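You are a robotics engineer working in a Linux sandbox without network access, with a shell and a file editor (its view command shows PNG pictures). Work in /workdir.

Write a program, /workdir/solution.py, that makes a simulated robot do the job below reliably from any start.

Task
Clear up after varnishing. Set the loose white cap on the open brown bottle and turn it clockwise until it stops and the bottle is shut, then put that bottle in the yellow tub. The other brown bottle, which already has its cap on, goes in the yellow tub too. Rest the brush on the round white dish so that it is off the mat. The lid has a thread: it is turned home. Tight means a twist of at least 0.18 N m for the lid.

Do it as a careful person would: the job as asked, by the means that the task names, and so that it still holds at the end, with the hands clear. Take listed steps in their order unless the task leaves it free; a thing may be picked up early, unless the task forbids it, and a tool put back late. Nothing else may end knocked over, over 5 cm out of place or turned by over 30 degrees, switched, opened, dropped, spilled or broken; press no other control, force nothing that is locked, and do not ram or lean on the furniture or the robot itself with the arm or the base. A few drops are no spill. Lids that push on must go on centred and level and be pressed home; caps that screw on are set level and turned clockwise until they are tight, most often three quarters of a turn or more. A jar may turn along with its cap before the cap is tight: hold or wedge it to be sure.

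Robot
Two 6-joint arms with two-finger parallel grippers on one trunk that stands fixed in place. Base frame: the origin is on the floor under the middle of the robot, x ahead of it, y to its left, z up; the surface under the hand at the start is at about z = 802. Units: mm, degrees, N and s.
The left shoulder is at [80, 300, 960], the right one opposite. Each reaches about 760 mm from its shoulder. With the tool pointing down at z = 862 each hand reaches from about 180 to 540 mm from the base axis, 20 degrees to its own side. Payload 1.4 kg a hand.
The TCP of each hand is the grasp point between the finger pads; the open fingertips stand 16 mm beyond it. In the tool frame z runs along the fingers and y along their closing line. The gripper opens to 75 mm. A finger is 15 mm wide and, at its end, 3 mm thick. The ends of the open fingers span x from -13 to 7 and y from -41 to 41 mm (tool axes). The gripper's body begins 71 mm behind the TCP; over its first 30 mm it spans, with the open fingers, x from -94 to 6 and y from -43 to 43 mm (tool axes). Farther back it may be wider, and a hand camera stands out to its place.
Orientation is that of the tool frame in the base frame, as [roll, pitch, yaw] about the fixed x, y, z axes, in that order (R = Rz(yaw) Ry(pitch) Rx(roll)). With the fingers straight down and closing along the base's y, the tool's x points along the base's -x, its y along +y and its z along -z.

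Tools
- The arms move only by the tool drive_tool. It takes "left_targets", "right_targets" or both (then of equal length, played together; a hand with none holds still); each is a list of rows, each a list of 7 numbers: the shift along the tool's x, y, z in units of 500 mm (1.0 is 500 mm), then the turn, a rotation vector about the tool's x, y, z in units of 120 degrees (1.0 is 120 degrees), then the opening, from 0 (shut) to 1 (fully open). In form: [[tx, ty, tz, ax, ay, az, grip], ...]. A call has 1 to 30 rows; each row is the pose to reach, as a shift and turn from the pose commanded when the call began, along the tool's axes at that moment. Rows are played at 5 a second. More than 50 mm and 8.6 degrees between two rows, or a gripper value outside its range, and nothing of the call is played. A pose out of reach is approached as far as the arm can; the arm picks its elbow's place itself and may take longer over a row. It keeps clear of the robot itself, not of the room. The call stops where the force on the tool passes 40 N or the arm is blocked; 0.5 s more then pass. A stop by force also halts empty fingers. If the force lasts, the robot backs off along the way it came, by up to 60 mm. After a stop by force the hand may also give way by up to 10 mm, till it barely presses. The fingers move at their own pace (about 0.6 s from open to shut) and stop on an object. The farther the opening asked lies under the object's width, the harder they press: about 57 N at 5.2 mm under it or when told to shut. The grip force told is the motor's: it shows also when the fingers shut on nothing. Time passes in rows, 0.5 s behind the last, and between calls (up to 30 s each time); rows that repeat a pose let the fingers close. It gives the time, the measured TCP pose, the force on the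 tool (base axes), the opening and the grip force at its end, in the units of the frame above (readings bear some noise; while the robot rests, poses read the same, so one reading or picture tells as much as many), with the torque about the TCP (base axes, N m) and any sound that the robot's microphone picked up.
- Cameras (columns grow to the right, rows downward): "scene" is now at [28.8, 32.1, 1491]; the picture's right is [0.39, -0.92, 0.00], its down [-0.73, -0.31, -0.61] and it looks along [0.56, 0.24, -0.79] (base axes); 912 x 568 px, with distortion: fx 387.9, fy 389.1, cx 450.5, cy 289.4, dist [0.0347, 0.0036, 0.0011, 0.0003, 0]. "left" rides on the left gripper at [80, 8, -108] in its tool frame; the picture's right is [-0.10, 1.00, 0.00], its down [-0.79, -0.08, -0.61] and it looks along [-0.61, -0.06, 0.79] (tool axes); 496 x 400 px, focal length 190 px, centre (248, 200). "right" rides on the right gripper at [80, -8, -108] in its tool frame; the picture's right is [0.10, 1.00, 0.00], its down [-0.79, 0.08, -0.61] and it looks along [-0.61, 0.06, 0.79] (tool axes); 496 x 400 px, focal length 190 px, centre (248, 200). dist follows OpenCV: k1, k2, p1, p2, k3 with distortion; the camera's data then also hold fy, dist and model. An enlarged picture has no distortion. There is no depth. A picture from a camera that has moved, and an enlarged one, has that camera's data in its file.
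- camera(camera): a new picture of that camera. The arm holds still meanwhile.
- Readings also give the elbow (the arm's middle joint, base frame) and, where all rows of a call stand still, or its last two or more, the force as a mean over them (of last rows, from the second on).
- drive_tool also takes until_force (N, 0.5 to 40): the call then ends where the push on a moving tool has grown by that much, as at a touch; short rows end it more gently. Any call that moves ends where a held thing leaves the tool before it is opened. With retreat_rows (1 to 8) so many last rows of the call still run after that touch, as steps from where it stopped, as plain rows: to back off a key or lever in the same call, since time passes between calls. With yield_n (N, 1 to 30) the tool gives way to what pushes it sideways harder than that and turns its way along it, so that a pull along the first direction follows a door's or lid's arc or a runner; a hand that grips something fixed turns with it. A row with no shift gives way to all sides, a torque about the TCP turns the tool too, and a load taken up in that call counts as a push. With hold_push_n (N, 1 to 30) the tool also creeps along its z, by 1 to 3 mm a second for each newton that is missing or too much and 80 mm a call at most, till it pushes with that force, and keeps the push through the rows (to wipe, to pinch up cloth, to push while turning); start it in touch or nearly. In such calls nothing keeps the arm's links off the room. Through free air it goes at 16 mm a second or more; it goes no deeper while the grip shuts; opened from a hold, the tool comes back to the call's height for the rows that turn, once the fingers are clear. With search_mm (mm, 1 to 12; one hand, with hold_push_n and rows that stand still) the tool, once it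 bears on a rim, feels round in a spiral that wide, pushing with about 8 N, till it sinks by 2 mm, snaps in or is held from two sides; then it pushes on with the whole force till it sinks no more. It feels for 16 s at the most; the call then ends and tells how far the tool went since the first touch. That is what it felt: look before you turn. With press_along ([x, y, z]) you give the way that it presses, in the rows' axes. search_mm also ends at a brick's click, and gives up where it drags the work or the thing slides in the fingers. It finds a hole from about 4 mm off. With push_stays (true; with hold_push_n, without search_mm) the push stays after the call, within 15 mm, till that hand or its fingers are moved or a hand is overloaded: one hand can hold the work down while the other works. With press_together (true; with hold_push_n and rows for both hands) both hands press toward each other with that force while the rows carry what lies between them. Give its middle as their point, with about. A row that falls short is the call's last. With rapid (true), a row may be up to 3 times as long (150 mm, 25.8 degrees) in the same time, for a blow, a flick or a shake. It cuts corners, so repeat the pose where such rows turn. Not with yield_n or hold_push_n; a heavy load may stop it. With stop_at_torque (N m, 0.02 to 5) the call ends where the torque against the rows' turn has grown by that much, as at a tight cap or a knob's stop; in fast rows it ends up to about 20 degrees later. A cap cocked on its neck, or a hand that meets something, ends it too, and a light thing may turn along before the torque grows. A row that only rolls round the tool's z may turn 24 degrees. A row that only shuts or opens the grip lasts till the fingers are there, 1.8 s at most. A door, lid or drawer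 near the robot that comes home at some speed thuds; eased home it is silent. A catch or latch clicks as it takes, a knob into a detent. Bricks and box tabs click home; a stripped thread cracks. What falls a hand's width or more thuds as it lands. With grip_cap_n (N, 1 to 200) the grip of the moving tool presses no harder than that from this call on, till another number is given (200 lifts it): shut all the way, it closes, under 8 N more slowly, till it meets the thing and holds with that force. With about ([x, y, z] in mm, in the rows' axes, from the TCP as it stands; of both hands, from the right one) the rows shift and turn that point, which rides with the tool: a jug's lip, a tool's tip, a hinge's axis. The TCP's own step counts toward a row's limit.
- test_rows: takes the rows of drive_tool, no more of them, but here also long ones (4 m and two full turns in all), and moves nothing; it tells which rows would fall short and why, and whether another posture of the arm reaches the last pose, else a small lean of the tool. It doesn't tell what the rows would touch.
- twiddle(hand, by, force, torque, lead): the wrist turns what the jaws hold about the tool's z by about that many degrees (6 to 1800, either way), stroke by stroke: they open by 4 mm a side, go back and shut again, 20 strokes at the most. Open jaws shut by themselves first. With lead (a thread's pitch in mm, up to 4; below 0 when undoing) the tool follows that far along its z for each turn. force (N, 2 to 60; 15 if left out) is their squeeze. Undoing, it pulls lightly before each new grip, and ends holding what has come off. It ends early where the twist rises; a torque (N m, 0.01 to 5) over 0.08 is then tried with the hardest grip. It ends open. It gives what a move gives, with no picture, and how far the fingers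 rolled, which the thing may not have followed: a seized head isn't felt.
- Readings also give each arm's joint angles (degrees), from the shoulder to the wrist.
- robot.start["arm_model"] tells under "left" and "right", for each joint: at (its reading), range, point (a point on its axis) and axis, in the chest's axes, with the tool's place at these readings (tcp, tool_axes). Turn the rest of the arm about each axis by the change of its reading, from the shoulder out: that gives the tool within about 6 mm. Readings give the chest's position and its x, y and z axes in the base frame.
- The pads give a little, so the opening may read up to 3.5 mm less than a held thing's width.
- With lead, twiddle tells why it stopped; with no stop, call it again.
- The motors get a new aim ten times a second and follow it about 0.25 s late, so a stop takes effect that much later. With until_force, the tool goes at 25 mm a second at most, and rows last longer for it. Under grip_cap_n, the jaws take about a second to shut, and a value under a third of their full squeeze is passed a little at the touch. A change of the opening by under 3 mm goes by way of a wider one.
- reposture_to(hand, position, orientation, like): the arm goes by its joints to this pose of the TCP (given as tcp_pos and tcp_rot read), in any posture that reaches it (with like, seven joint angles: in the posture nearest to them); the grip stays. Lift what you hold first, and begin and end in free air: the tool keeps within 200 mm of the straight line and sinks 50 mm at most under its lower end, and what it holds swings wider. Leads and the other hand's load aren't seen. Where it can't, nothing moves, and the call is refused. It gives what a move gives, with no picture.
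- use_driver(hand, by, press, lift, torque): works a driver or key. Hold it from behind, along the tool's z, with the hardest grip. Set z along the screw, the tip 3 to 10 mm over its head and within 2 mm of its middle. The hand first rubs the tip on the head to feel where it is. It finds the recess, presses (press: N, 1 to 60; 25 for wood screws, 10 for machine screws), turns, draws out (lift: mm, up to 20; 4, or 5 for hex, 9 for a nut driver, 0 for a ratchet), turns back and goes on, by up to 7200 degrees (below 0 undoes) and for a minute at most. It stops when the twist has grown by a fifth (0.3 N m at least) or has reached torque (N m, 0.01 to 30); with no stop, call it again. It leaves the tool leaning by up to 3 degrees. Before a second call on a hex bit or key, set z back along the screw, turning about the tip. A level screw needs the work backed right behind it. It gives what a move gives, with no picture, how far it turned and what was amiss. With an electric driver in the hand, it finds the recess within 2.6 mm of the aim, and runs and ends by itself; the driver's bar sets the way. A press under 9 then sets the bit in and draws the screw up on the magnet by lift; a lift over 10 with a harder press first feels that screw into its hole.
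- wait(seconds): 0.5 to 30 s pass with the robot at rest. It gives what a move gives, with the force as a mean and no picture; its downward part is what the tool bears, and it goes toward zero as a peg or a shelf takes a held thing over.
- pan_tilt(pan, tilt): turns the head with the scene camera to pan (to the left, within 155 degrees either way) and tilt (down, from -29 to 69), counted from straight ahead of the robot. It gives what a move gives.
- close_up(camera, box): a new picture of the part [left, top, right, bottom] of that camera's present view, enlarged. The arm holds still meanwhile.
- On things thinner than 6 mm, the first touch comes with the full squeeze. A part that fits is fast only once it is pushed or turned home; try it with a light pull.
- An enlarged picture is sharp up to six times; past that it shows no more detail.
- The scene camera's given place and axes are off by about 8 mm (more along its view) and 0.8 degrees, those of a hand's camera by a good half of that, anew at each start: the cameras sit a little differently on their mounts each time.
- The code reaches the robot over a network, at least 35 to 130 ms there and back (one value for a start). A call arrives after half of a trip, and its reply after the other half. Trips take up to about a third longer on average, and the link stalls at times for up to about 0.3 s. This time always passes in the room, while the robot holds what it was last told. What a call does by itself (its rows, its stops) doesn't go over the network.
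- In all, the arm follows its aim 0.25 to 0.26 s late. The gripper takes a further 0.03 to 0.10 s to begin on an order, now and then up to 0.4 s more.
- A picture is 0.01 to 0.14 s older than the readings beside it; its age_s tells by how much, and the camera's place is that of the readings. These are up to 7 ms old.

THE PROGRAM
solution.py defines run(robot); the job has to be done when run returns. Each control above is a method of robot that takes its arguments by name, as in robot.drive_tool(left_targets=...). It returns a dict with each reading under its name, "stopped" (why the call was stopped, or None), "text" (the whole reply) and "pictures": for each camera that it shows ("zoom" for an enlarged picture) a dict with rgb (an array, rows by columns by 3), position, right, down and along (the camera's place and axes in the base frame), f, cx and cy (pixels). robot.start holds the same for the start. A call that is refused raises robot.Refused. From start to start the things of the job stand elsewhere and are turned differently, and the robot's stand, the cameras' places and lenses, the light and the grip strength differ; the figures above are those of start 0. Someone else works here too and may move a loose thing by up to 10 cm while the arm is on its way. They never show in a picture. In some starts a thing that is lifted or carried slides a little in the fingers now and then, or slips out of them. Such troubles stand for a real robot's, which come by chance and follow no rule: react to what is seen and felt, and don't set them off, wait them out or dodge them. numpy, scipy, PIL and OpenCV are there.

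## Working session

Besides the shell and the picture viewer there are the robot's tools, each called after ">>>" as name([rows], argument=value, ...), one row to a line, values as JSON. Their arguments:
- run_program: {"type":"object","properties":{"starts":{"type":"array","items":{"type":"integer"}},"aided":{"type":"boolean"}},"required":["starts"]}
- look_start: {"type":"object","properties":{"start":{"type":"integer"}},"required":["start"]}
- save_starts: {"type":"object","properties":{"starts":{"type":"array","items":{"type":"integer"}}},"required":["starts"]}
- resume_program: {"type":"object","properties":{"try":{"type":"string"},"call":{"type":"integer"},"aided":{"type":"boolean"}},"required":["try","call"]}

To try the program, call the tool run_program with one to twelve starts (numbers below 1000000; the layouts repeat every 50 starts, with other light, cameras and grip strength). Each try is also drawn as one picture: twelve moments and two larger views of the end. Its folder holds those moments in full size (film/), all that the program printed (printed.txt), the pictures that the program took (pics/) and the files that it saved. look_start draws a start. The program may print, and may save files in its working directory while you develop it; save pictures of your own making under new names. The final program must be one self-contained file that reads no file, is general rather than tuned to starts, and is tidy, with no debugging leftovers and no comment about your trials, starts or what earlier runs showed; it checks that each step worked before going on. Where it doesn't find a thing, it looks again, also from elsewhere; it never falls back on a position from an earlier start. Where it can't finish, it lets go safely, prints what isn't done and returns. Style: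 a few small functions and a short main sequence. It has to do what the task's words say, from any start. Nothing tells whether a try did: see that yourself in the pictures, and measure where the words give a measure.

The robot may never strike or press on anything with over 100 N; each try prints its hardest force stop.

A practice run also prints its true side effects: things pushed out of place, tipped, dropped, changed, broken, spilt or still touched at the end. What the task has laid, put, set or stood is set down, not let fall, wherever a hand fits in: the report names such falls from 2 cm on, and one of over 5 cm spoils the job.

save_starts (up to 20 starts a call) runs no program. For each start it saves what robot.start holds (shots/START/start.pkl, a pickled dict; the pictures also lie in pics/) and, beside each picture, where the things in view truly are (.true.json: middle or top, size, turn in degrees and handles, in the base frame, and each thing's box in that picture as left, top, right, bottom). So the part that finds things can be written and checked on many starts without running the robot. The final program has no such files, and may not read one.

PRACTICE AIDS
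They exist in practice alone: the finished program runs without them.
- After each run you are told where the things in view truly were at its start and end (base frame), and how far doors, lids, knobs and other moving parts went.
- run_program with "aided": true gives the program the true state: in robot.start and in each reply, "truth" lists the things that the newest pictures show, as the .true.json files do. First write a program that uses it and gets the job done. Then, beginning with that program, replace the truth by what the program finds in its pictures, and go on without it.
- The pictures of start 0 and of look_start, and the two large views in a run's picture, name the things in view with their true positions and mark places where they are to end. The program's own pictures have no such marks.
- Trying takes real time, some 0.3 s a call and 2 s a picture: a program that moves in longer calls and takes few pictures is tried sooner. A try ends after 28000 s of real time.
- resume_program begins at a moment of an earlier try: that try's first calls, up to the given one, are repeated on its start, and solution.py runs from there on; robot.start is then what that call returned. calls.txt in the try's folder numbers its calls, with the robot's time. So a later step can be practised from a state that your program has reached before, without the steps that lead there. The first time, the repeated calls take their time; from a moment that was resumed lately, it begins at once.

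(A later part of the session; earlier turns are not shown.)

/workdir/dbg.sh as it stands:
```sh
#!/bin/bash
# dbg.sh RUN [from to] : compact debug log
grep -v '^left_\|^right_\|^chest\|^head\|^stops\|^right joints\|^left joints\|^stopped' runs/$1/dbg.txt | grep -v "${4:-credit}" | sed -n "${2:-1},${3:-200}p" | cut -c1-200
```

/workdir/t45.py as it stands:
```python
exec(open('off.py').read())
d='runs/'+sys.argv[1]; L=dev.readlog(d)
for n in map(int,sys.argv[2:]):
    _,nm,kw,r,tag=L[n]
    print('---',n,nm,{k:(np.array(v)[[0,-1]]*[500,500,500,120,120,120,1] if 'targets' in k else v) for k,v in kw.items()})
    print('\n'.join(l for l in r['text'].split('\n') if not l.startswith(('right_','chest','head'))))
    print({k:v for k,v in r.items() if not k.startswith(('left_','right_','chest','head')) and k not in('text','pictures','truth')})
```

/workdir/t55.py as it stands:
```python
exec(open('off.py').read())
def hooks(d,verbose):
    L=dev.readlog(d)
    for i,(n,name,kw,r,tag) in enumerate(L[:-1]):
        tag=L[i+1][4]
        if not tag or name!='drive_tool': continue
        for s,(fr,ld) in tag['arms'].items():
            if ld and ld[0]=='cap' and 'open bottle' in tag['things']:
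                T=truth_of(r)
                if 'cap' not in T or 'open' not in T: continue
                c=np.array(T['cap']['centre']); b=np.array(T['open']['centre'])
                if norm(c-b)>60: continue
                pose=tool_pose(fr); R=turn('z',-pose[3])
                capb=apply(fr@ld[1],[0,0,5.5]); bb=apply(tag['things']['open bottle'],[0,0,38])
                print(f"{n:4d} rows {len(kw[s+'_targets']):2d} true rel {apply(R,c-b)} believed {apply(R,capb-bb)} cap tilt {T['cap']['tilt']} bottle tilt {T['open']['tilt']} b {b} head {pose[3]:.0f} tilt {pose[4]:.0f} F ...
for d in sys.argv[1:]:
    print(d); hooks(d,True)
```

>>> run_program(starts=[29,30,31,33,34,35,36,37,38,73,77,55], aided=true)

```text
start 29: the program ran to its end; ended at 416 s after 240 calls; force stops 0; side effects: none; picture: runs/030_start29/film.png
truly, at the start (base frame, mm): varnish bottle middle [453.0, 2.0, 839.0], turned -36.0 degrees; yellow parts tub middle [662.0, 110.0, 829.0], turned -26.0 degrees; varnish bottle middle [460.0, 182.0, 835.0], turned -90.0 degrees; glue brush middle [488.0, 344.0, 808.0], turned -58.0 degrees; glue dish middle [641.0, 365.0, 816.0], turned -49.0 degrees; lid middle [460.0, 182.0, 867.0], turned -90.0 degrees; long spacer block middle [620.0, -486.0, 825.0], turned -90.0 degrees; lid middle [580.0, -58.0, 807.0], turned -90.0 degrees; taped riser block middle [652.0, 612.0, 881.0], turned -90.0 degrees
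truly, at the end (base frame, mm): varnish bottle middle [623.0, 105.0, 843.0], turned -2.0 degrees; yellow parts tub middle [662.0, 110.0, 829.0], turned -25.0 degrees; varnish bottle middle [681.0, 72.0, 839.0], turned -146.0 degrees; glue brush middle [633.0, 363.0, 836.0], turned 16.0 degrees; glue dish middle [641.0, 365.0, 816.0], turned -49.0 degrees

start 30: the program ran to its end; ended at 1074 s after 666 calls; force stops 0; side effects: none; picture: runs/030_start30/film.png
truly, at the start (base frame, mm): varnish bottle middle [408.0, -218.0, 839.0], turned 68.0 degrees; yellow parts tub middle [564.0, -94.0, 829.0], turned -147.0 degrees; varnish bottle middle [410.0, -77.0, 835.0], turned -90.0 degrees; glue brush middle [437.0, 165.0, 808.0], turned 47.0 degrees; glue dish middle [610.0, 224.0, 816.0], turned 8.0 degrees; lid middle [530.0, -317.0, 807.0], turned -90.0 degrees; lid middle [410.0, -77.0, 867.0], turned -90.0 degrees; long spacer block middle [570.0, -486.0, 825.0], turned -90.0 degrees; taped riser block middle [602.0, 612.0, 881.0], turned -90.0 degrees
truly, at the end (base frame, mm): varnish bottle middle [487.0, -369.0, 821.0], turned -58.0 degrees; yellow parts tub middle [564.0, -94.0, 829.0], turned -147.0 degrees; varnish bottle middle [539.0, -126.0, 839.0], turned -102.0 degrees; glue brush middle [599.0, 227.0, 835.0], turned 0.0 degrees; glue dish middle [610.0, 224.0, 816.0], turned 7.0 degrees; lid middle [528.0, -266.0, 807.0], turned -75.0 degrees; lid middle [539.0, -126.0, 871.0], turned -102.0 degrees; long spacer block middle [570.0, -486.0, 825.0], turned -90.0 degrees
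Trouble: the fingers missed the capped bottle
Trouble: the cap is not to be found
Trouble: the cap is not to be found
Trouble: the cap is not to be found
Trouble: the cap is not to be found
Trouble: the capped bottle is not to be found
Trouble: the capped bottle is not to be found
Trouble: the capped bottle is not to be found
Trouble: the capped bottle is not to be found
Trouble: the capped bottle is not to be found
Not done: the cap belongs at the open bottle.
Not done: the capped bottle belongs at the tub.

start 31: the program ran to its end; ended at 418 s after 254 calls; force stops 0; side effects: none; picture: runs/030_start31/film.png
truly, at the start (base frame, mm): varnish bottle middle [507.0, -200.0, 839.0], turned 34.0 degrees; yellow parts tub middle [654.0, 40.0, 829.0], turned -39.0 degrees; varnish bottle middle [532.0, 80.0, 835.0], turned -90.0 degrees; glue brush middle [458.0, 193.0, 808.0], turned 58.0 degrees; glue dish middle [683.0, 247.0, 816.0], turned -101.0 degrees; long spacer block middle [570.0, -436.0, 825.0], turned -90.0 degrees; lid middle [532.0, 80.0, 867.0], turned -90.0 degrees; lid middle [652.0, -160.0, 807.0], turned -90.0 degrees; taped riser block middle [602.0, 662.0, 881.0], turned -90.0 degrees
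truly, at the end (base frame, mm): varnish bottle middle [628.0, 36.0, 843.0], turned 84.0 degrees; yellow parts tub middle [654.0, 40.0, 829.0], turned -39.0 degrees; varnish bottle middle [669.0, -3.0, 839.0], turned -83.0 degrees; glue brush middle [666.0, 249.0, 835.0], turned 1.0 degrees; glue dish middle [683.0, 247.0, 816.0], turned -101.0 degrees; long spacer block middle [570.0, -436.0, 825.0], turned -90.0 degrees

start 33: the program ran to its end; ended at 434 s after 261 calls; force stops 0; side effects: none; picture: runs/030_start33/film.png
truly, at the start (base frame, mm): varnish bottle middle [326.0, -81.0, 839.0], turned 119.0 degrees; yellow parts tub middle [660.0, 102.0, 829.0], turned 116.0 degrees; varnish bottle middle [407.0, 30.0, 835.0], turned -90.0 degrees; glue brush middle [366.0, 221.0, 808.0], turned -82.0 degrees; glue dish middle [470.0, 321.0, 816.0], turned -13.0 degrees; lid middle [527.0, -210.0, 807.0], turned -90.0 degrees; long spacer block middle [520.0, -486.0, 825.0], turned -90.0 degrees; lid middle [407.0, 30.0, 867.0], turned -90.0 degrees; taped riser block middle [552.0, 612.0, 881.0], turned -90.0 degrees
truly, at the end (base frame, mm): varnish bottle middle [656.0, 63.0, 843.0], turned 126.0 degrees; yellow parts tub middle [660.0, 102.0, 829.0], turned 116.0 degrees; varnish bottle middle [656.0, 134.0, 839.0], turned -111.0 degrees; glue brush middle [454.0, 325.0, 835.0], turned -13.0 degrees; glue dish middle [470.0, 321.0, 816.0], turned -13.0 degrees; long spacer block middle [520.0, -486.0, 825.0], turned -90.0 degrees; taped riser block middle [552.0, 612.0, 881.0], turned -90.0 degrees; short stop block middle [535.0, 688.0, 980.0], turned -110.0 degrees
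Trouble: the left arm did not get there: stopped in row 10 (left hand): the held thing left the tool; the commanded pose is now the measured one

start 34: the program crashed; ended at 366 s after 279 calls; force stops 0; side effects: varnish is still touched; picture: runs/030_start34/film.png
truly, at the start (base frame, mm): varnish bottle middle [279.0, -135.0, 839.0], turned 83.0 degrees; yellow parts tub middle [610.0, -25.0, 829.0], turned -99.0 degrees; varnish bottle middle [360.0, 2.0, 835.0], turned -90.0 degrees; glue brush middle [430.0, 148.0, 808.0], turned 0.0 degrees; glue dish middle [610.0, 241.0, 816.0], turned -174.0 degrees; lid middle [480.0, -238.0, 807.0], turned -90.0 degrees; taped riser block middle [552.0, 462.0, 881.0], turned -90.0 degrees; lid middle [360.0, 2.0, 867.0], turned -90.0 degrees; short stop block middle [535.0, 538.0, 980.0], turned -110.0 degrees; long spacer block middle [520.0, -636.0, 825.0], turned -90.0 degrees
truly, at the end (base frame, mm): varnish bottle middle [375.0, -205.0, 901.0], turned 64.0 degrees; yellow parts tub middle [610.0, -25.0, 829.0], turned -99.0 degrees; varnish bottle middle [360.0, 2.0, 835.0], turned -90.0 degrees; glue brush middle [430.0, 148.0, 808.0], turned 0.0 degrees; glue dish middle [610.0, 241.0, 816.0], turned -174.0 degrees; lid middle [376.0, -207.0, 937.0], turned 57.0 degrees; lid middle [360.0, 2.0, 867.0], turned -90.0 degrees
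ers missed the capped bottle
Trouble: the right arm does not get where it should
Trouble: the right arm does not get where it should
Trouble: the fingers missed the capped bottle
Trouble: the right arm does not get where it should
Trouble: the right arm does not get where it should
Trouble: the right arm does not get where it should
Trouble: the right arm does not get where it should
Trouble: there is no free place for the fallen capped bottle
Traceback (most recent call last):
  File "solution.py", line 1509, in run
    see_to(cell, name)
    ~~~~~~^^^^^^^^^^^^
  File "solution.py", line 1464, in see_to
    shut_bottle(cell)
    ~~~~~~~~~~~^^^^^^
  File "solution.py", line 1448, in shut_bottle
    tighten(cell, arm)
    ~~~~~~~^^^^^^^^^^^
  File "solution.py", line 1436, in tighten
    hand_back(cell, arm, helper, frame)
    ~~~~~~~~~^^^^^^^^^^^^^^^^^^^^^^^^^^
  File "solution.py", line 1411, in hand_back
    take_cap(cell, arm, helper, bearing(frame[:, 0]), plan_grip(cell, 'capped bottle', [arm], [(0, frame)])[1])
    ~~~~~~~~^^^^^^^^^^^^^^^^^^^^^^^^^^^^^^^^^^^^^^^^^^^^^^^^^^^^^^^^^^^^^^^^^^^^^^^^^^^^^^^^^^^^^^^^^^^^^^^^^^^
  File "solution.py", line 1390, in take_cap
    arm.settle(holding(bottle, held), 1.0)
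    ~~~~~~~~~~^^^^^^^^^^^^^^^^^^^^^^^^^^^^
  File "solution.py", line 573, in settle
    raise Trouble(f'the {self.name} arm does not get where it should')
<run_path>.Trouble: the right arm does not get where it should

During handling of the above exception, another exception occurred:

Traceback (most recent call last):
  File "solution.py", line 1513, in run
    let_go(cell)
    ~~~~~~^^^^^^
  File "solution.py", line 1489, in let_go
    free_hand(cell, arm)
    ~~~~~~~~~^^^^^^^^^^^
  File "solution.py", line 1474, in free_hand
    set_aside(cell, arm)
    ~~~~~~~~~^^^^^^^^^^^
  File "solution.py", line 1210, in set_aside
    _, goal = goal_finder(cell, name, False)(arm, held, arm.read('finger_gap'))
              ~~~~~~~~~~~^^^^^^^^^^^^^^^^^^^
  File "solution.py", line 1036, in goal_finder
    places = free_places(cell, name)
  File "solution.py", line 1020, in free_places
    base = nearest_arm(cell, cell.things[HOMES[name]]).base[:2, 3]
                                         ~~~~~^^^^^^
KeyError: 'fallen fallen capped bottle'

start 35: the program ran to its end; ended at 389 s after 249 calls; force stops 0; side effects: none; picture: runs/030_start35/film.png
truly, at the start (base frame, mm): varnish bottle middle [420.0, -146.0, 839.0], turned 143.0 degrees; yellow parts tub middle [553.0, 14.0, 829.0], turned -96.0 degrees; varnish bottle middle [283.0, 30.0, 835.0], turned -90.0 degrees; glue brush middle [278.0, 149.0, 808.0], turned 5.0 degrees; glue dish middle [521.0, 255.0, 816.0], turned 101.0 degrees; lid middle [403.0, -210.0, 807.0], turned -90.0 degrees; long spacer block middle [520.0, -486.0, 825.0], turned -90.0 degrees; lid middle [283.0, 30.0, 867.0], turned -90.0 degrees; taped riser block middle [552.0, 612.0, 881.0], turned -90.0 degrees
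truly, at the end (base frame, mm): varnish bottle middle [526.0, -21.0, 843.0], turned -166.0 degrees; yellow parts tub middle [553.0, 14.0, 829.0], turned -96.0 degrees; varnish bottle middle [562.0, 51.0, 839.0], turned -6.0 degrees; glue brush middle [508.0, 255.0, 835.0], turned 1.0 degrees; glue dish middle [521.0, 255.0, 816.0], turned 101.0 degrees; long spacer block middle [520.0, -486.0, 825.0], turned -90.0 degrees; lid middle [526.0, -21.0, 879.0], turned 21.0 degrees; taped riser block middle [552.0, 612.0, 881.0], turned -90.0 degrees; short stop block middle [535.0, 688.0, 980.0], turned -110.0 degrees

start 36: the program ran to its end; ended at 412 s after 265 calls; force stops 0; side effects: none; picture: runs/030_start36/film.png
truly, at the start (base frame, mm): varnish bottle middle [457.0, -222.0, 839.0], turned -161.0 degrees; yellow parts tub middle [629.0, -236.0, 829.0], turned -67.0 degrees; varnish bottle middle [460.0, -111.0, 835.0], turned -90.0 degrees; glue brush middle [368.0, 36.0, 808.0], turned -176.0 degrees; glue dish middle [570.0, 119.0, 816.0], turned -90.0 degrees; lid middle [460.0, -111.0, 867.0], turned -90.0 degrees; lid middle [580.0, -351.0, 807.0], turned -90.0 degrees; long spacer block middle [620.0, -436.0, 825.0], turned -90.0 degrees; taped riser block middle [652.0, 662.0, 881.0], turned -90.0 degrees
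truly, at the end (base frame, mm): varnish bottle middle [624.0, -199.0, 843.0], turned -151.0 degrees; yellow parts tub middle [629.0, -236.0, 829.0], turned -67.0 degrees; varnish bottle middle [621.0, -272.0, 839.0], turned -142.0 degrees; glue brush middle [578.0, 117.0, 836.0], turned 165.0 degrees; glue dish middle [570.0, 119.0, 816.0], turned -90.0 degrees; lid middle [621.0, -272.0, 871.0], turned -142.0 degrees; lid middle [624.0, -199.0, 879.0], turned 67.0 degrees; long spacer block middle [620.0, -436.0, 825.0], turned -90.0 degrees

start 37: the program ran to its end; ended at 392 s after 242 calls; force stops 0; side effects: none; picture: runs/030_start37/film.png
truly, at the start (base frame, mm): varnish bottle middle [346.0, -198.0, 839.0], turned 44.0 degrees; yellow parts tub middle [564.0, 43.0, 829.0], turned -143.0 degrees; varnish bottle middle [329.0, 80.0, 835.0], turned -90.0 degrees; glue brush middle [278.0, 235.0, 808.0], turned -100.0 degrees; glue dish middle [526.0, 258.0, 816.0], turned 122.0 degrees; lid middle [449.0, -160.0, 807.0], turned -90.0 degrees; long spacer block middle [570.0, -436.0, 825.0], turned -90.0 degrees; lid middle [329.0, 80.0, 867.0], turned -90.0 degrees; taped riser block middle [602.0, 662.0, 881.0], turned -90.0 degrees
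truly, at the end (base frame, mm): varnish bottle middle [540.0, 5.0, 843.0], turned 74.0 degrees; yellow parts tub middle [564.0, 43.0, 829.0], turned -144.0 degrees; varnish bottle middle [574.0, 79.0, 839.0], turned -129.0 degrees; glue brush middle [515.0, 257.0, 835.0], turned 1.0 degrees; glue dish middle [526.0, 258.0, 816.0], turned 122.0 degrees; long spacer block middle [570.0, -436.0, 825.0], turned -90.0 degrees; lid middle [540.0, 5.0, 879.0], turned 78.0 degrees

start 38: the program ran to its end; ended at 373 s after 236 calls; force stops 0; side effects: none; picture: runs/030_start38/film.png
truly, at the start (base frame, mm): varnish bottle middle [428.0, -234.0, 839.0], turned -167.0 degrees; yellow parts tub middle [490.0, -78.0, 829.0], turned -12.0 degrees; varnish bottle middle [360.0, -17.0, 835.0], turned -90.0 degrees; glue brush middle [278.0, 128.0, 808.0], turned -45.0 degrees; glue dish middle [469.0, 249.0, 816.0], turned 174.0 degrees; lid middle [480.0, -257.0, 807.0], turned -90.0 degrees; long spacer block middle [520.0, -436.0, 825.0], turned -90.0 degrees; lid middle [360.0, -17.0, 867.0], turned -90.0 degrees; taped riser block middle [552.0, 662.0, 881.0], turned -90.0 degrees
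truly, at the end (base frame, mm): varnish bottle middle [458.0, -59.0, 843.0], turned -125.0 degrees; yellow parts tub middle [490.0, -78.0, 829.0], turned -12.0 degrees; varnish bottle middle [512.0, -104.0, 839.0], turned -88.0 degrees; glue brush middle [457.0, 253.0, 835.0], turned -14.0 degrees; glue dish middle [469.0, 249.0, 816.0], turned 174.0 degrees; lid middle [458.0, -59.0, 879.0], turned 104.0 degrees; lid middle [512.0, -104.0, 871.0], turned -88.0 degrees; long spacer block middle [520.0, -436.0, 825.0], turned -90.0 degrees

start 73: the program ran to its end; ended at 388 s after 246 calls; force stops 0; side effects: none; picture: runs/030_start73/film.png
truly, at the start (base frame, mm): varnish bottle middle [347.0, -121.0, 839.0], turned -7.0 degrees; yellow parts tub middle [644.0, -135.0, 829.0], turned 110.0 degrees; varnish bottle middle [417.0, -20.0, 835.0], turned -90.0 degrees; glue brush middle [356.0, 142.0, 808.0], turned 94.0 degrees; glue dish middle [612.0, 231.0, 816.0], turned -90.0 degrees; lid middle [537.0, -260.0, 807.0], turned -90.0 degrees; lid middle [417.0, -20.0, 867.0], turned -90.0 degrees; long spacer block middle [620.0, -536.0, 825.0], turned -90.0 degrees; taped riser block middle [652.0, 562.0, 881.0], turned -90.0 degrees; short stop block middle [635.0, 638.0, 980.0], turned -110.0 degrees
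truly, at the end (base frame, mm): varnish bottle middle [633.0, -173.0, 843.0], turned -12.0 degrees; yellow parts tub middle [644.0, -135.0, 829.0], turned 110.0 degrees; varnish bottle middle [641.0, -102.0, 839.0], turned -159.0 degrees; glue brush middle [621.0, 232.0, 836.0], turned 179.0 degrees; glue dish middle [612.0, 231.0, 816.0], turned -90.0 degrees; lid middle [633.0, -173.0, 879.0], turned 84.0 degrees

start 77: the program ran to its end; ended at 390 s after 254 calls; force stops 0; side effects: none; picture: runs/030_start77/film.png
truly, at the start (base frame, mm): varnish bottle middle [337.0, -92.0, 839.0], turned -131.0 degrees; yellow parts tub middle [597.0, -12.0, 829.0], turned 132.0 degrees; varnish bottle middle [410.0, 74.0, 835.0], turned -90.0 degrees; glue brush middle [349.0, 285.0, 808.0], turned 111.0 degrees; glue dish middle [578.0, 242.0, 816.0], turned 171.0 degrees; lid middle [530.0, -166.0, 807.0], turned -90.0 degrees; lid middle [410.0, 74.0, 867.0], turned -90.0 degrees; long spacer block middle [570.0, -486.0, 825.0], turned -90.0 degrees; taped riser block middle [602.0, 612.0, 881.0], turned -90.0 degrees
truly, at the end (base frame, mm): varnish bottle middle [600.0, -50.0, 843.0], turned -103.0 degrees; yellow parts tub middle [597.0, -12.0, 829.0], turned 132.0 degrees; varnish bottle middle [583.0, 19.0, 839.0], turned -123.0 degrees; glue brush middle [587.0, 244.0, 836.0], turned 180.0 degrees; glue dish middle [578.0, 242.0, 816.0], turned 171.0 degrees; long spacer block middle [570.0, -486.0, 825.0], turned -90.0 degrees

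start 55: the program ran to its end; ended at 381 s after 236 calls; force stops 0; side effects: none; picture: runs/030_start55/film.png
truly, at the start (base frame, mm): varnish bottle middle [326.0, -129.0, 839.0], turned -63.0 degrees; yellow parts tub middle [523.0, 69.0, 829.0], turned -88.0 degrees; varnish bottle middle [352.0, 30.0, 835.0], turned -90.0 degrees; glue brush middle [376.0, 226.0, 808.0], turned -137.0 degrees; glue dish middle [576.0, 272.0, 816.0], turned -140.0 degrees; lid middle [472.0, -210.0, 807.0], turned -90.0 degrees; long spacer block middle [570.0, -486.0, 825.0], turned -90.0 degrees; lid middle [352.0, 30.0, 867.0], turned -90.0 degrees; taped riser block middle [602.0, 612.0, 881.0], turned -90.0 degrees; short stop block middle [585.0, 688.0, 980.0], turned -110.0 degrees
truly, at the end (base frame, mm): varnish bottle middle [502.0, 32.0, 843.0], turned -11.0 degrees; yellow parts tub middle [523.0, 69.0, 829.0], turned -88.0 degrees; varnish bottle middle [531.0, 107.0, 839.0], turned -74.0 degrees; glue brush middle [583.0, 274.0, 836.0], turned -180.0 degrees; glue dish middle [576.0, 272.0, 816.0], turned -140.0 degrees; long spacer block middle [570.0, -486.0, 825.0], turned -90.0 degrees; lid middle [502.0, 32.0, 879.0], turned 98.0 degrees
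```

```bash
cd /workdir; ./dbg.sh 030_start30 1 75; python3 scan.py runs/030_start30 | head -40
```

```text
learned left 4
learned left 5
learned left 5
learned left 5
[-0.7   0.38 -1.49 -0.7  -0.98 -0.48  0.11 -0.12  0.3  -2.29 -2.53  7.5  -0.05 -0.44  0.21]
learned right 6
learned right 5
learned right 6
learned right 3
[-0.22 -0.22 -0.41 -0.99  1.01  1.07  0.28 -0.03  0.09  1.03 -3.34  2.41 -0.17  0.07  0.37]
right limit -475.0
   stock tub moved 0.2 [570.34 -97.22 801.01]
   stock dish moved 0.2 [617.68 220.41 801.  ]
   stock other bottle moved 0.2 [416.62 -79.45 800.98]
   stock brush moved 0.3 [445.   162.08 800.99]
   stock open bottle moved 0.1 [ 413.95 -220.29  801.  ]
   stock cap moved 0.1 [ 534.55 -319.19  801.  ]
   unseen []
STATE stock0 after call 47
   right sees cap at [ 535.8  -324.51  797.86] was [ 534.55 -319.19  801.  ]
   low: right sees cap at [ 536.36 -323.48  797.89] was [ 535.8  -324.51  797.86]
   settled 0 [ 0.11  0.46  1.91  0.08 -0.12]
at cap     t105.9 pose [ 534.86 -323.35  817.96  -15.02   19.88] lag [ 0.1  -0.02  0.13 -0.11 -0.   -0.  ] F [2.4 0.2 1.2] M [-0.03 -0.02  0.  ] gap 50.1  
lifted     t109.9 pose [ 534.13 -324.85  916.32  -15.16   19.67] lag [-0.06 -0.88 -0.55  0.34 -0.23  0.08] F [-0.5  0.1 -2.2] M [ 0.01 -0.03 -0.02] gap 24.4  
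   right sees open bottle at [ 414.51 -217.22  798.67] was [ 413.95 -220.29  801.  ]
   low: right sees open bottle at [ 414.44 -217.19  798.86] was [ 414.51 -217.22  798.67]
STATE over after call 65
   load cap (array([ 0.37,  0.39,  0.77, -1.06, -0.04, -0.  ]), np.float64(0.9166666666666666))
   slid 0.41
   aim: bottle [-0.2  -0.18 -0.23]
   settled 2 [ 0.05 -0.29  0.97 -0.24  0.12]
   levelled [ 3.12  0.91 -5.31]
   hook (0, 0, 0) [ -2.28  -0.06 -10.2 ]
pressed    t137.8 pose [ 400.2  -223.91  873.44   44.94   17.19] lag [-0.3   0.03  0.35 -0.26 -0.23 -0.34] F [0.8 1.1 0.5] M [-0.03 -0.01 -0.01] gap 24.4  
turned     t148.3 pose [ 400.61 -219.26  868.5   -44.69   17.87] lag [ 0.15  0.27 -0.26  0.37  0.27  0.51] F [-2.8 -1.3 -0.4] M [-0.01 -0.04  0.02] gap 24.4  
hanging    t152.0 pose [ 400.21 -219.78  902.93  -44.46   17.77] lag [-0.12 -0.77 -0.31  0.13 -0.17 -0.09] F [ 1.2  0.1 -1.8] M [-0.03  0.   -0.03] gap 24.4  
STATE hanging after call 82
   load capped bottle None
   settled 0 [ 0.72 -0.1   1.04  0.09  0.18]
   settled 0 [-0.15  1.34 -0.19 -0.05  0.18]
helper     t179.3 pose [ 377.46 -205.29  914.73  -75.05   85.18] lag [-0.31  0.71 -0.78  0.81 -0.3  -0.29] F [-2.   3.6  1.4] M [-0.05 -0.09 -0.06] gap 74.8  
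Trouble: the fingers missed the capped bottle
   at call 94 clock: 180.7
   settled 0 [-0.84 -0.2  -0.31 -0.14 -0.11]
set        t208.3 pose [ 535.   -270.62  885.22   -0.06   18.74] lag [-0.04  0.77 -0.24  0.33  0.07  0.04] F [-3.2 -0.5  0.6] M [-0.01  0.01  0.02] gap 24.4  
   stock tub moved 0.0 [570.31 -97.23 801.02]
   stock dish moved 0.0 [617.69 220.42 801.  ]
   stock other bottle moved 0.0 [416.62 -79.45 800.97]
   stock brush moved 1.5 [443.78 162.19 800.97]
   unseen [('open bottle', 'capped bottle', 'fallen capped bottle')]
STATE stock1 after call 146
Trouble: the cap is not to be found
   at call 146 clock: 280.3
   stock tub moved 0.0 [570.31 -97.23 801.03]
   stock dish moved 0.0 [617.66 220.42 801.  ]
   stock other bottle moved 0.0 [416.63 -79.45 800.95]
   stock brush moved 1.1 [443.94 163.07 800.96]
   unseen [('open bottle', 'capped bottle', 'fallen capped bottle')]
STATE stock2 after call 190
Trouble: the cap is not to be found
   at call 190 clock: 345.1
   stock tub moved 0.1 [570.27 -97.24 801.04]
   stock dish moved 0.0 [617.69 220.42 801.  ]
   stock other bottle moved 0.0 [416.62 -79.45 800.93]
   stock brush moved 1.7 [444.91 162.08 800.95]
   unseen [('open bottle', 'capped bottle', 'fallen capped bottle')]
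STATE stock3 after call 231
Trouble: the cap is not to be found
   at call 231 clock: 408.7
   stock tub moved 0.0 [570.25 -97.24 801.05]
   stock dish moved 0.0 [617.67 220.42 801.  ]
   stock other bottle moved 0.0 [416.66 -79.45 800.91]
   stock brush moved 0.4 [444.58 161.89 800.93]
   unseen [('open bottle', 'capped bottle', 'fallen capped bottle')]
STATE stock4 after call 270
runs/030_start30
  59->60 t114.2 cap SLID in right [9.9 4.3 8.5] -> [6.5 4.3 9.3] tilt 1->1 moved 157 
  73->74 t133.6 drive_tool open moved 171 [408.0, -218.0, 840.0]->[487.0, -369.0, 821.0] yaw 68.0->-58.0 tilt 90; right hand was 53 off, now right 182 off at [ 415. -216.  889.] 
  76->77 t143.1 cap SLID in right [6.  5.5 9.2] -> [10.1  3.1  7.9] tilt 4->5 moved 6 
  77->78 t148.3 cap SLID in right [10.1  3.1  7.9] -> [10.6 -1.1  7.7] tilt 5->4 moved 6 
  83->84 t159.1 cap SLID in right [11.3 -0.3  7.9] -> [9.  5.5 8.7] tilt 3->1 moved 22 
  104->105 t209.5 drive_tool cap moved 68 [529.0, -266.0, 875.0]->[528.0, -266.0, 807.0] yaw -75.0->-75.0 tilt 0; right hand was 13 off, now right 76 off at [ 534. -271.  882.] 
  606->607 t987.0 brush SLID in left [21.2  4.4 -3.9] -> [20.3 -1.4 -5.9] tilt 1->0 moved 169 
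```

```bash
cd /workdir && ./dbg.sh 030_start34 1 110; python3 scan.py runs/030_start34 | head -40
```

```text
learned left 5
learned left 3
learned left 5
learned left 3
[-0.29  0.54 -1.83 -0.57 -0.5  -0.06  0.04 -0.14  0.38  3.87 -2.01 -3.88 -0.35  0.11 -0.23]
learned right 6
learned right 4
learned right 6
learned right 3
[-0.49 -0.29  0.05  0.81  1.43 -0.31  0.33  0.    0.13  3.36 -2.08  0.71  0.23 -0.11  0.42]
right limit -630.0
   stock tub moved 0.3 [611.51 -33.49 801.  ]
   stock dish moved 0.3 [615.66 232.37 801.  ]
   stock other bottle moved 0.1 [362.43  -2.96 801.  ]
   stock brush moved 0.9 [434.29 142.63 800.99]
   stock open bottle moved 0.2 [ 279.47 -138.89  800.99]
   stock cap moved 0.2 [ 478.04 -244.33  801.  ]
   unseen []
STATE stock0 after call 47
   right sees cap at [ 479.46 -246.31  797.16] was [ 478.04 -244.33  801.  ]
   low: right sees cap at [ 479.51 -245.06  797.33] was [ 479.46 -246.31  797.16]
   settled 0 [ 0.54 -0.21  2.13  0.06 -0.09]
at cap     t98.0 pose [ 480.03 -245.41  817.65   15.05    9.91] lag [-0.02  0.06  0.09 -0.14 -0.1  -0.02] F [ 2.3  0.  -0.6] M [-0.05 -0.03  0.01] gap 49.9  
lifted     t102.0 pose [ 480.11 -246.22  918.09   14.9     9.6 ] lag [-0.11 -1.02 -0.05  0.01 -0.21 -0.1 ] F [-0.5  0.9 -1.4] M [-0.03  0.01 -0.02] gap 24.2  
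   right sees open bottle at [ 276.21 -132.5   798.11] was [ 279.47 -138.89  800.99]
   low: right sees open bottle at [ 275.92 -133.03  798.12] was [ 276.21 -132.5   798.11]
STATE over after call 64
   load cap (array([ 0.33, -0.32,  1.68, -0.16, -0.29,  0.  ]), np.float64(0.9166666666666666))
   slid 0.32
   aim: bottle [ 1.08 -0.7   0.3 ]
   settled 0 [ 0.09 -0.08 -1.74  0.21 -0.11]
   levelled [ 5.28  0.94 -3.24]
   hook (0, 0, 0) [ 3.9   0.2  -3.85]
pressed    t128.7 pose [ 275.84 -128.1   889.25   90.14   10.06] lag [0.26 1.65 0.86 0.26 0.52 0.2 ] F [-2.4 -1.3  6.9] M [ 0.05 -0.01  0.04] gap 24.2  
turned     t139.0 pose [ 275.98 -131.32  888.55    0.15    9.37] lag [-0.2   0.78  0.92 -0.01  0.38  0.44] F [-0.3 -0.4  4.9] M [0.03 0.05 0.06] gap 24.2  
hanging    t142.5 pose [ 276.23 -132.57  923.76    0.04    9.35] lag [ 0.1  -0.46 -0.62  0.36 -0.1  -0.07] F [-1.   0.2 -2.1] M [-0.02 -0.06 -0.01] gap 24.2  
STATE hanging after call 79
   load capped bottle (array([-1.25,  0.89, -0.09, -0.  ,  0.43, -0.  ]), np.float64(0.8045977011494253))
   settled 0 [-0.64  0.71 -0.24  0.07 -0.06]
   settled 0 [-0.52 -0.08  0.18 -0.12  0.05]
helper     t166.2 pose [ 372.61 -205.49  913.81  -60.12   85.05] lag [-0.19  0.68 -0.43  0.35 -0.28  0.01] F [-2.1  4.3  1.5] M [-0.06  0.01 -0.05] gap 75.0  
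STATE both after call 91
   take [ 1.76  1.03  1.08  0.32 -0.45  0.  ]
   settled 7 [ 0.34 -0.16 -0.49  0.02  0.  ]
16:0.09 32:0.11 48:0.08 64:0.09 80:0.04 96:0.04 112:0.09    take [ 1.42  0.05 -1.45 -0.02 -0.44  0.  ]
   settled 0 [ 0.6  -0.04 -0.93 -0.18 -0.2 ]
16:0.09 32:0.10 48:0.12 64:0.09 80:0.20 90:0.27 97:0.33 101:0.37 105:0.36 109:0.73    take [ 1.75 -2.38 -0.18 -0.77  1.59 -0.  ]
   settled 11 [ 2.32  0.24  1.84 -0.32  0.54]
Trouble: the fingers missed the capped bottle
   at call 152 clock: 250.0
   take [-2.71 -0.09 -0.23  1.42  0.65  0.  ]
   settled 11 [ 5.61  2.17  6.81 -0.39  1.95]
Trouble: the right arm does not get where it should
   at call 170 clock: 266.3
   take [-0.76  0.15 -0.45  1.8   1.46  0.  ]
   settled 11 [ 5.6   0.47  6.58 -0.44  1.84]
Trouble: the right arm does not get where it should
   at call 188 clock: 283.1
   take [-1.55  2.52  0.12  1.83  1.38 -0.  ]
   settled 11 [ 4.86 -0.01  5.39 -0.3   1.54]
Trouble: the fingers missed the capped bottle
   at call 207 clock: 300.3
   take [-1.13  4.33 -0.16  1.73  1.31  0.  ]
   settled 11 [ 6.11 -0.94  6.02 -0.67  1.75]
Trouble: the right arm does not get where it should
   at call 225 clock: 316.9
   take [-1.38  1.65  0.5   2.13  1.15 -0.  ]
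   settled 11 [ 6.4   2.68  7.46 -0.23  2.16]
Trouble: the right arm does not get where it should
   at call 243 clock: 333.5
   take [-2.46  0.31 -0.07  2.25  0.89 -0.  ]
   settled 11 [ 6.41  2.83  7.26 -0.29  2.36]
Trouble: the right arm does not get where it should
   at call 261 clock: 349.6
   take [-1.6   3.03  0.78  2.28  0.43 -0.  ]
   settled 11 [ 5.79  0.51  6.34 -0.32  1.94]
Trouble: the right arm does not get where it should
   at call 279 clock: 366.3
Trouble: there is no free place for the fallen capped bottle
runs/030_start34
  58->59 t107.0 cap SLID in right [-0.   7.  10.2] -> [ 2.7 -3.7 10.6] tilt 1->1 moved 221 
  69->70 t118.4 open SLID in right [17.3 -2.5 52.3] -> [20.5 -3.7 49.1] tilt 0->6 moved 4 
  73->74 t133.8 open SLID in right [10.6 -3.5 49.1] -> [ 9.   1.5 47.8] tilt 1->1 moved 4 
  73->74 t133.8 cap SLID in right [ 2.9 -3.2 10.9] -> [ 1.3  1.4 10.5] tilt 1->1 moved 3 
  80->81 t147.0 open SLID in right [12.2  5.8 48.7] -> [ 8.3  7.  47.5] tilt 1->1 moved 132 
  80->81 t147.0 cap SLID in right [ 4.9  5.8 10.3] -> [ 1.3  6.8 10.1] tilt 1->1 moved 132 
  138->139 t239.8 drive_tool cap moved 6 [379.0, -209.0, 963.0]->[380.0, -208.0, 957.0] yaw 56.0->57.0 tilt 1; right hand was 27 off, now right 18 off at [ 380. -216.  973.] 
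  193->194 t290.1 drive_tool cap moved 5 [377.0, -209.0, 949.0]->[380.0, -207.0, 946.0] yaw 57.0->57.0 tilt 3; right hand was 23 off, now right 20 off at [ 379. -215.  965.] 
  226->227 t321.0 drive_tool cap moved 7 [378.0, -206.0, 938.0]->[379.0, -207.0, 945.0] yaw 57.0->57.0 tilt 2; right hand was 22 off, now right 34 off at [ 378. -214.  978.] 
  244->245 t337.2 drive_tool cap moved 5 [377.0, -207.0, 940.0]->[377.0, -208.0, 945.0] yaw 57.0->57.0 tilt 2; right hand was 19 off, now right 32 off at [ 378. -209.  977.] 
  262->263 t353.8 drive_tool cap moved 6 [375.0, -208.0, 938.0]->[375.0, -209.0, 944.0] yaw 56.0->56.0 tilt 3; right hand was 21 off, now right 31 off at [ 377. -212.  975.] 
  266->267 t357.1 drive_tool cap moved 4 [375.0, -209.0, 944.0]->[377.0, -207.0, 941.0] yaw 56.0->57.0 tilt 3; right hand was 22 off, now right 21 off at [ 377. -215.  960.] 
```

View /workdir/runs/030_start30/film.png

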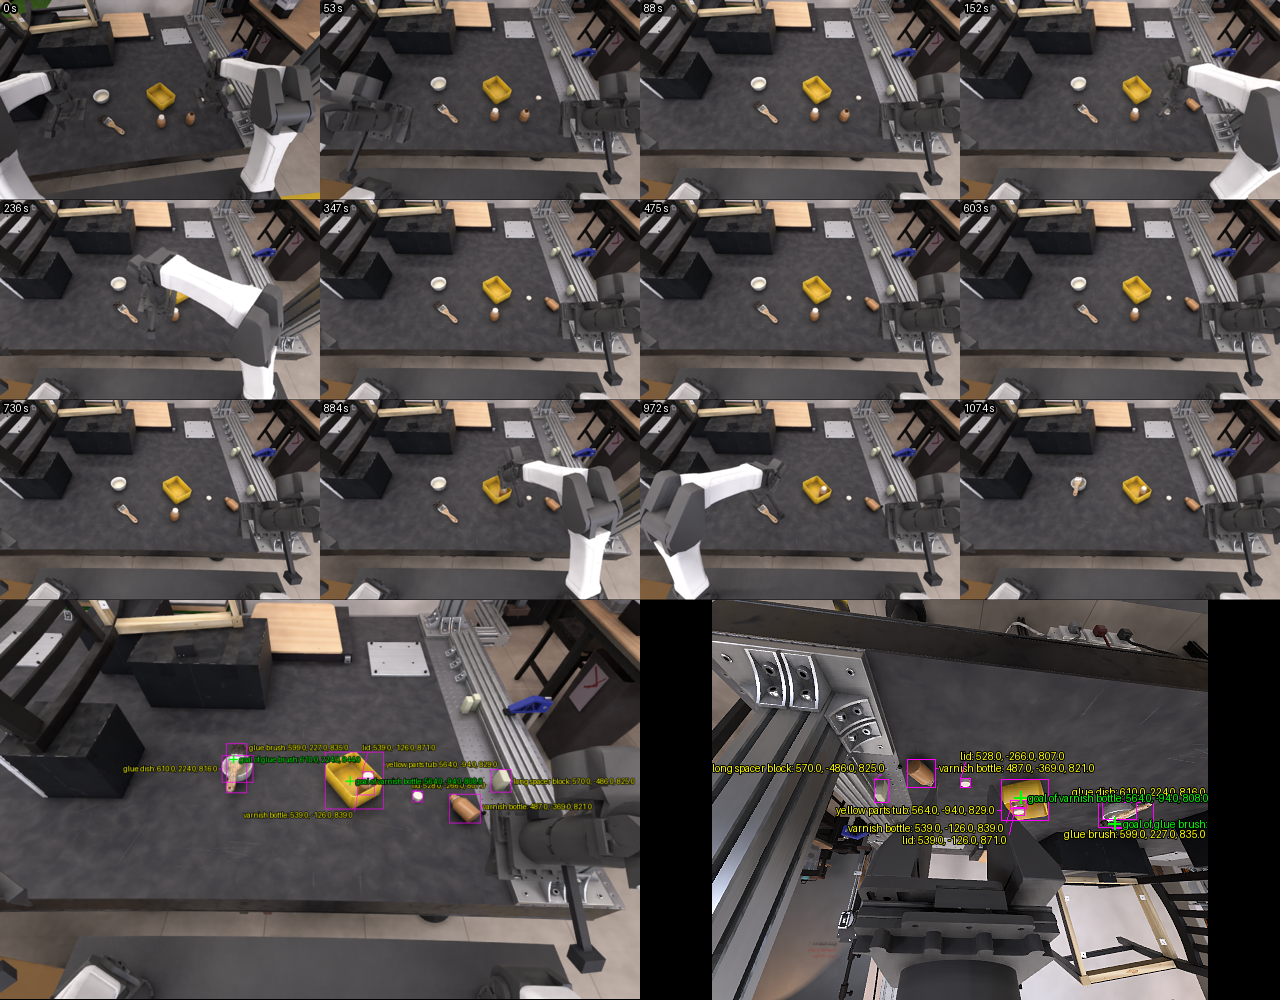

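```bash
cd /workdir && python3 t55.py runs/030_start30 | cut -c1-190; python3 t45.py 030_start30 74 | tail -22; python3 t56.py runs/030_start*; ls runs/030_start30/film; sed -n 68,80p runs/030_start30/calls.txt | cut -c1-200
```

```text
runs/030_start30
  66 rows  4 true rel [-1.41  1.41 56.  ] believed [-1.8  0.7 54.4] cap tilt 1 bottle tilt 0 b [ 408. -218.  839.] head 45 tilt 20 F [-0.99 -0.14  0.8 ]
  69 rows 15 true rel [-9.9   0.07 54.  ] believed [-9.09 -0.9  54.83] cap tilt 20 bottle tilt 0 b [ 408. -218.  839.] head 45 tilt 40 F [ 1.97 -0.86  0.8 ]
  70 rows  5 true rel [-8.48  1.46 44.  ] believed [-7.44  1.17 44.55] cap tilt 20 bottle tilt 0 b [ 408. -218.  839.] head 45 tilt 40 F [ 0.06 -1.49  2.2 ]
  71 rows  1 true rel [-8.48  1.44 44.  ] believed [-7.58  1.01 44.35] cap tilt 20 bottle tilt 0 b [ 408. -218.  839.] head 45 tilt 40 F [-1.91  0.22 -1.8 ]
  72 rows  1 true rel [-7.78  0.72 46.  ] believed [-7.69 -0.49 46.9 ] cap tilt 20 bottle tilt 0 b [ 408. -218.  839.] head 45 tilt 40 F [ 1.91 -1.35 -1.  ]
  73 rows  9 true rel [-1.4   1.42 43.  ] believed [-0.34  1.46 44.23] cap tilt 20 bottle tilt 0 b [ 408. -218.  840.] head 45 tilt 39 F [-1.96  2.28 -0.8 ]
--- 74 drive_tool {'right_targets': array([[ 0.03,  0.02,  0.01, -0.  ,  0.01, -0.  ,  0.  ],
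       [ 0.13,  1.19,  7.38, -0.26, 20.49,  0.65,  0.  ]])}
clock: 133.6
left_tcp_pos: [158.7, 440.8, 1002.8]
left_tcp_rot: [-179.4, 23.7, -125.1]
left_wrist_force: [-0.1, 0.5, 0.9]
left_wrist_torque: [-0.02, 0.03, -0.01]
left_finger_gap: 74.8
left_gripper_force: 0.0
left_joint angles: [-55.7, -34.4, 0.0, 123.7, 66.9, 89.1, -0.8]
left_elbow: [-13.6, 191.3, 1178.9]
right joints allow a turn about the tool's z of: [160.0, -80.0]
{'stopped': None, 'clock': 133.6, "right joints allow a turn about the tool's z of": [160.0, -80.0]}
030_start29   68 head   75 tilt  44 rad 486 | high err [ 2.19 -0.44 -2.33] | low true z 44 xy [-6.1 -0.6] bel [-7.5  0.4 45.1] F 2.5 | slid z 44 bel [ 0.9  1.2 45.7] bt 3 | max bt 3 end bel z 39.7
030_start30   69 head   45 tilt  20 rad 352 | high err [-0.81  0.98 -0.83] | low true z 46 xy [-7.8  0.7] bel [-7.7 -0.5 46.9] F -1.0 | slid z 44 bel [-0.3  1.5 44.2] bt 0 | max bt 0 end bel z 44.2
030_start31   72 head   45 tilt  44 rad 436 | high err [ 2.87  0.96 -0.73] | low true z 43 xy [-5.6  1.5] bel [-8.   0.1 44.6] F 1.4 | slid z 44 bel [ 1.1  0.5 45.8] bt 3 | max bt 3 end bel z 39.7
030_start33   69 head   90 tilt  19 rad 325 | high err [-1.32 -1.2  -0.17] | low true z 45 xy [-11.   -1.1] bel [-8.7 -0.  45.4] F -0.3 | slid z 44 bel [ 0.3  2.4 44.3] bt 0 | max bt 1 end bel z 38.3
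030_start34   68 head   90 tilt  10 rad 266 | high err [ 0.67 -0.45 -2.18] | low true z 42 xy [-8. -1.] bel [-7.6  0.  44.2] F 2.5 | slid z 43 bel [ 0.6  1.1 45. ] bt 6 | max bt 6 end bel z 40.3
030_start35   78 head   75 tilt  31 rad 459 | high err [ 1.3   0.99 -2.78] | low true z 44 xy [-6.3  0.3] bel [-8.1  0.  46.7] F 1.0 | slid z 45 bel [ 2.2 -0.  47.7] bt 3 | max bt 3 end bel z 40.7
030_start36   78 head   59 tilt  45 rad 393 | high err [ 4.4   2.4  -0.78] | low true z 44 xy [-5.5  1.5] bel [-7.8  0.  44.4] F 2.0 | slid z 46 bel [ 0.7  0.4 47.2] bt 4 | max bt 8 end bel z 42.1
030_start37   73 head   60 tilt  10 rad 286 | high err [-0.46 -0.47 -0.34] | low true z 45 xy [-8.4 -1.4] bel [-8.3 -0.1 45.5] F 1.5 | slid z 44 bel [-0.5  2.  44.7] bt 0 | max bt 0 end bel z 38.7
030_start38   75 head   45 tilt   9 rad 366 | high err [-0.64  0.9   0.17] | low true z 45 xy [-9.2  0.8] bel [-8.3 -0.1 45.3] F -0.8 | slid z 44 bel [-0.7  2.  44.5] bt 0 | max bt 1 end bel z 38.5
030_start55   71 head   60 tilt  10 rad 313 | high err [ 1.18  0.52 -0.53] | low true z 44 xy [-7.7  1.3] bel [-8.3  0.4 45. ] F -1.6 | slid z 44 bel [ 0.6  2.3 45.2] bt 2 | max bt 2 end bel z 39.5
030_start73   75 head   76 tilt  20 rad 334 | high err [ 0.35 -0.33 -0.04] | low true z 45 xy [-8.2 -0.1] bel [-8.2  0.7 45.6] F 1.6 | slid z 44 bel [-0.   1.7 44.4] bt 0 | max bt 7 end bel z 41.6
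030_start77   68 head   75 tilt  20 rad 342 | high err [ 1.05  0.59 -0.7 ] | low true z 44 xy [-7.5  1.1] bel [-7.4  0.7 44.6] F -1.7 | slid z 43 bel [-0.4  1.1 44. ] bt 0 | max bt 0 end bel z 39.5
00_0s.png
01_53s.png
02_88s.png
03_152s.png
04_236s.png
05_347s.png
06_475s.png
07_603s.png
08_730s.png
09_884s.png
10_972s.png
11_1074s.png
68 118.2 s close_up
69 122.0 s drive_tool
70 123.6 s drive_tool
71 124.5 s drive_tool
72 125.3 s drive_tool
73 127.7 s drive_tool
74 133.6 s drive_tool
75 135.6 s drive_tool
76 137.8 s drive_tool
77 143.1 s drive_tool
78 148.3 s drive_tool
79 149.5 s drive_tool
80 152.0 s drive_tool
```

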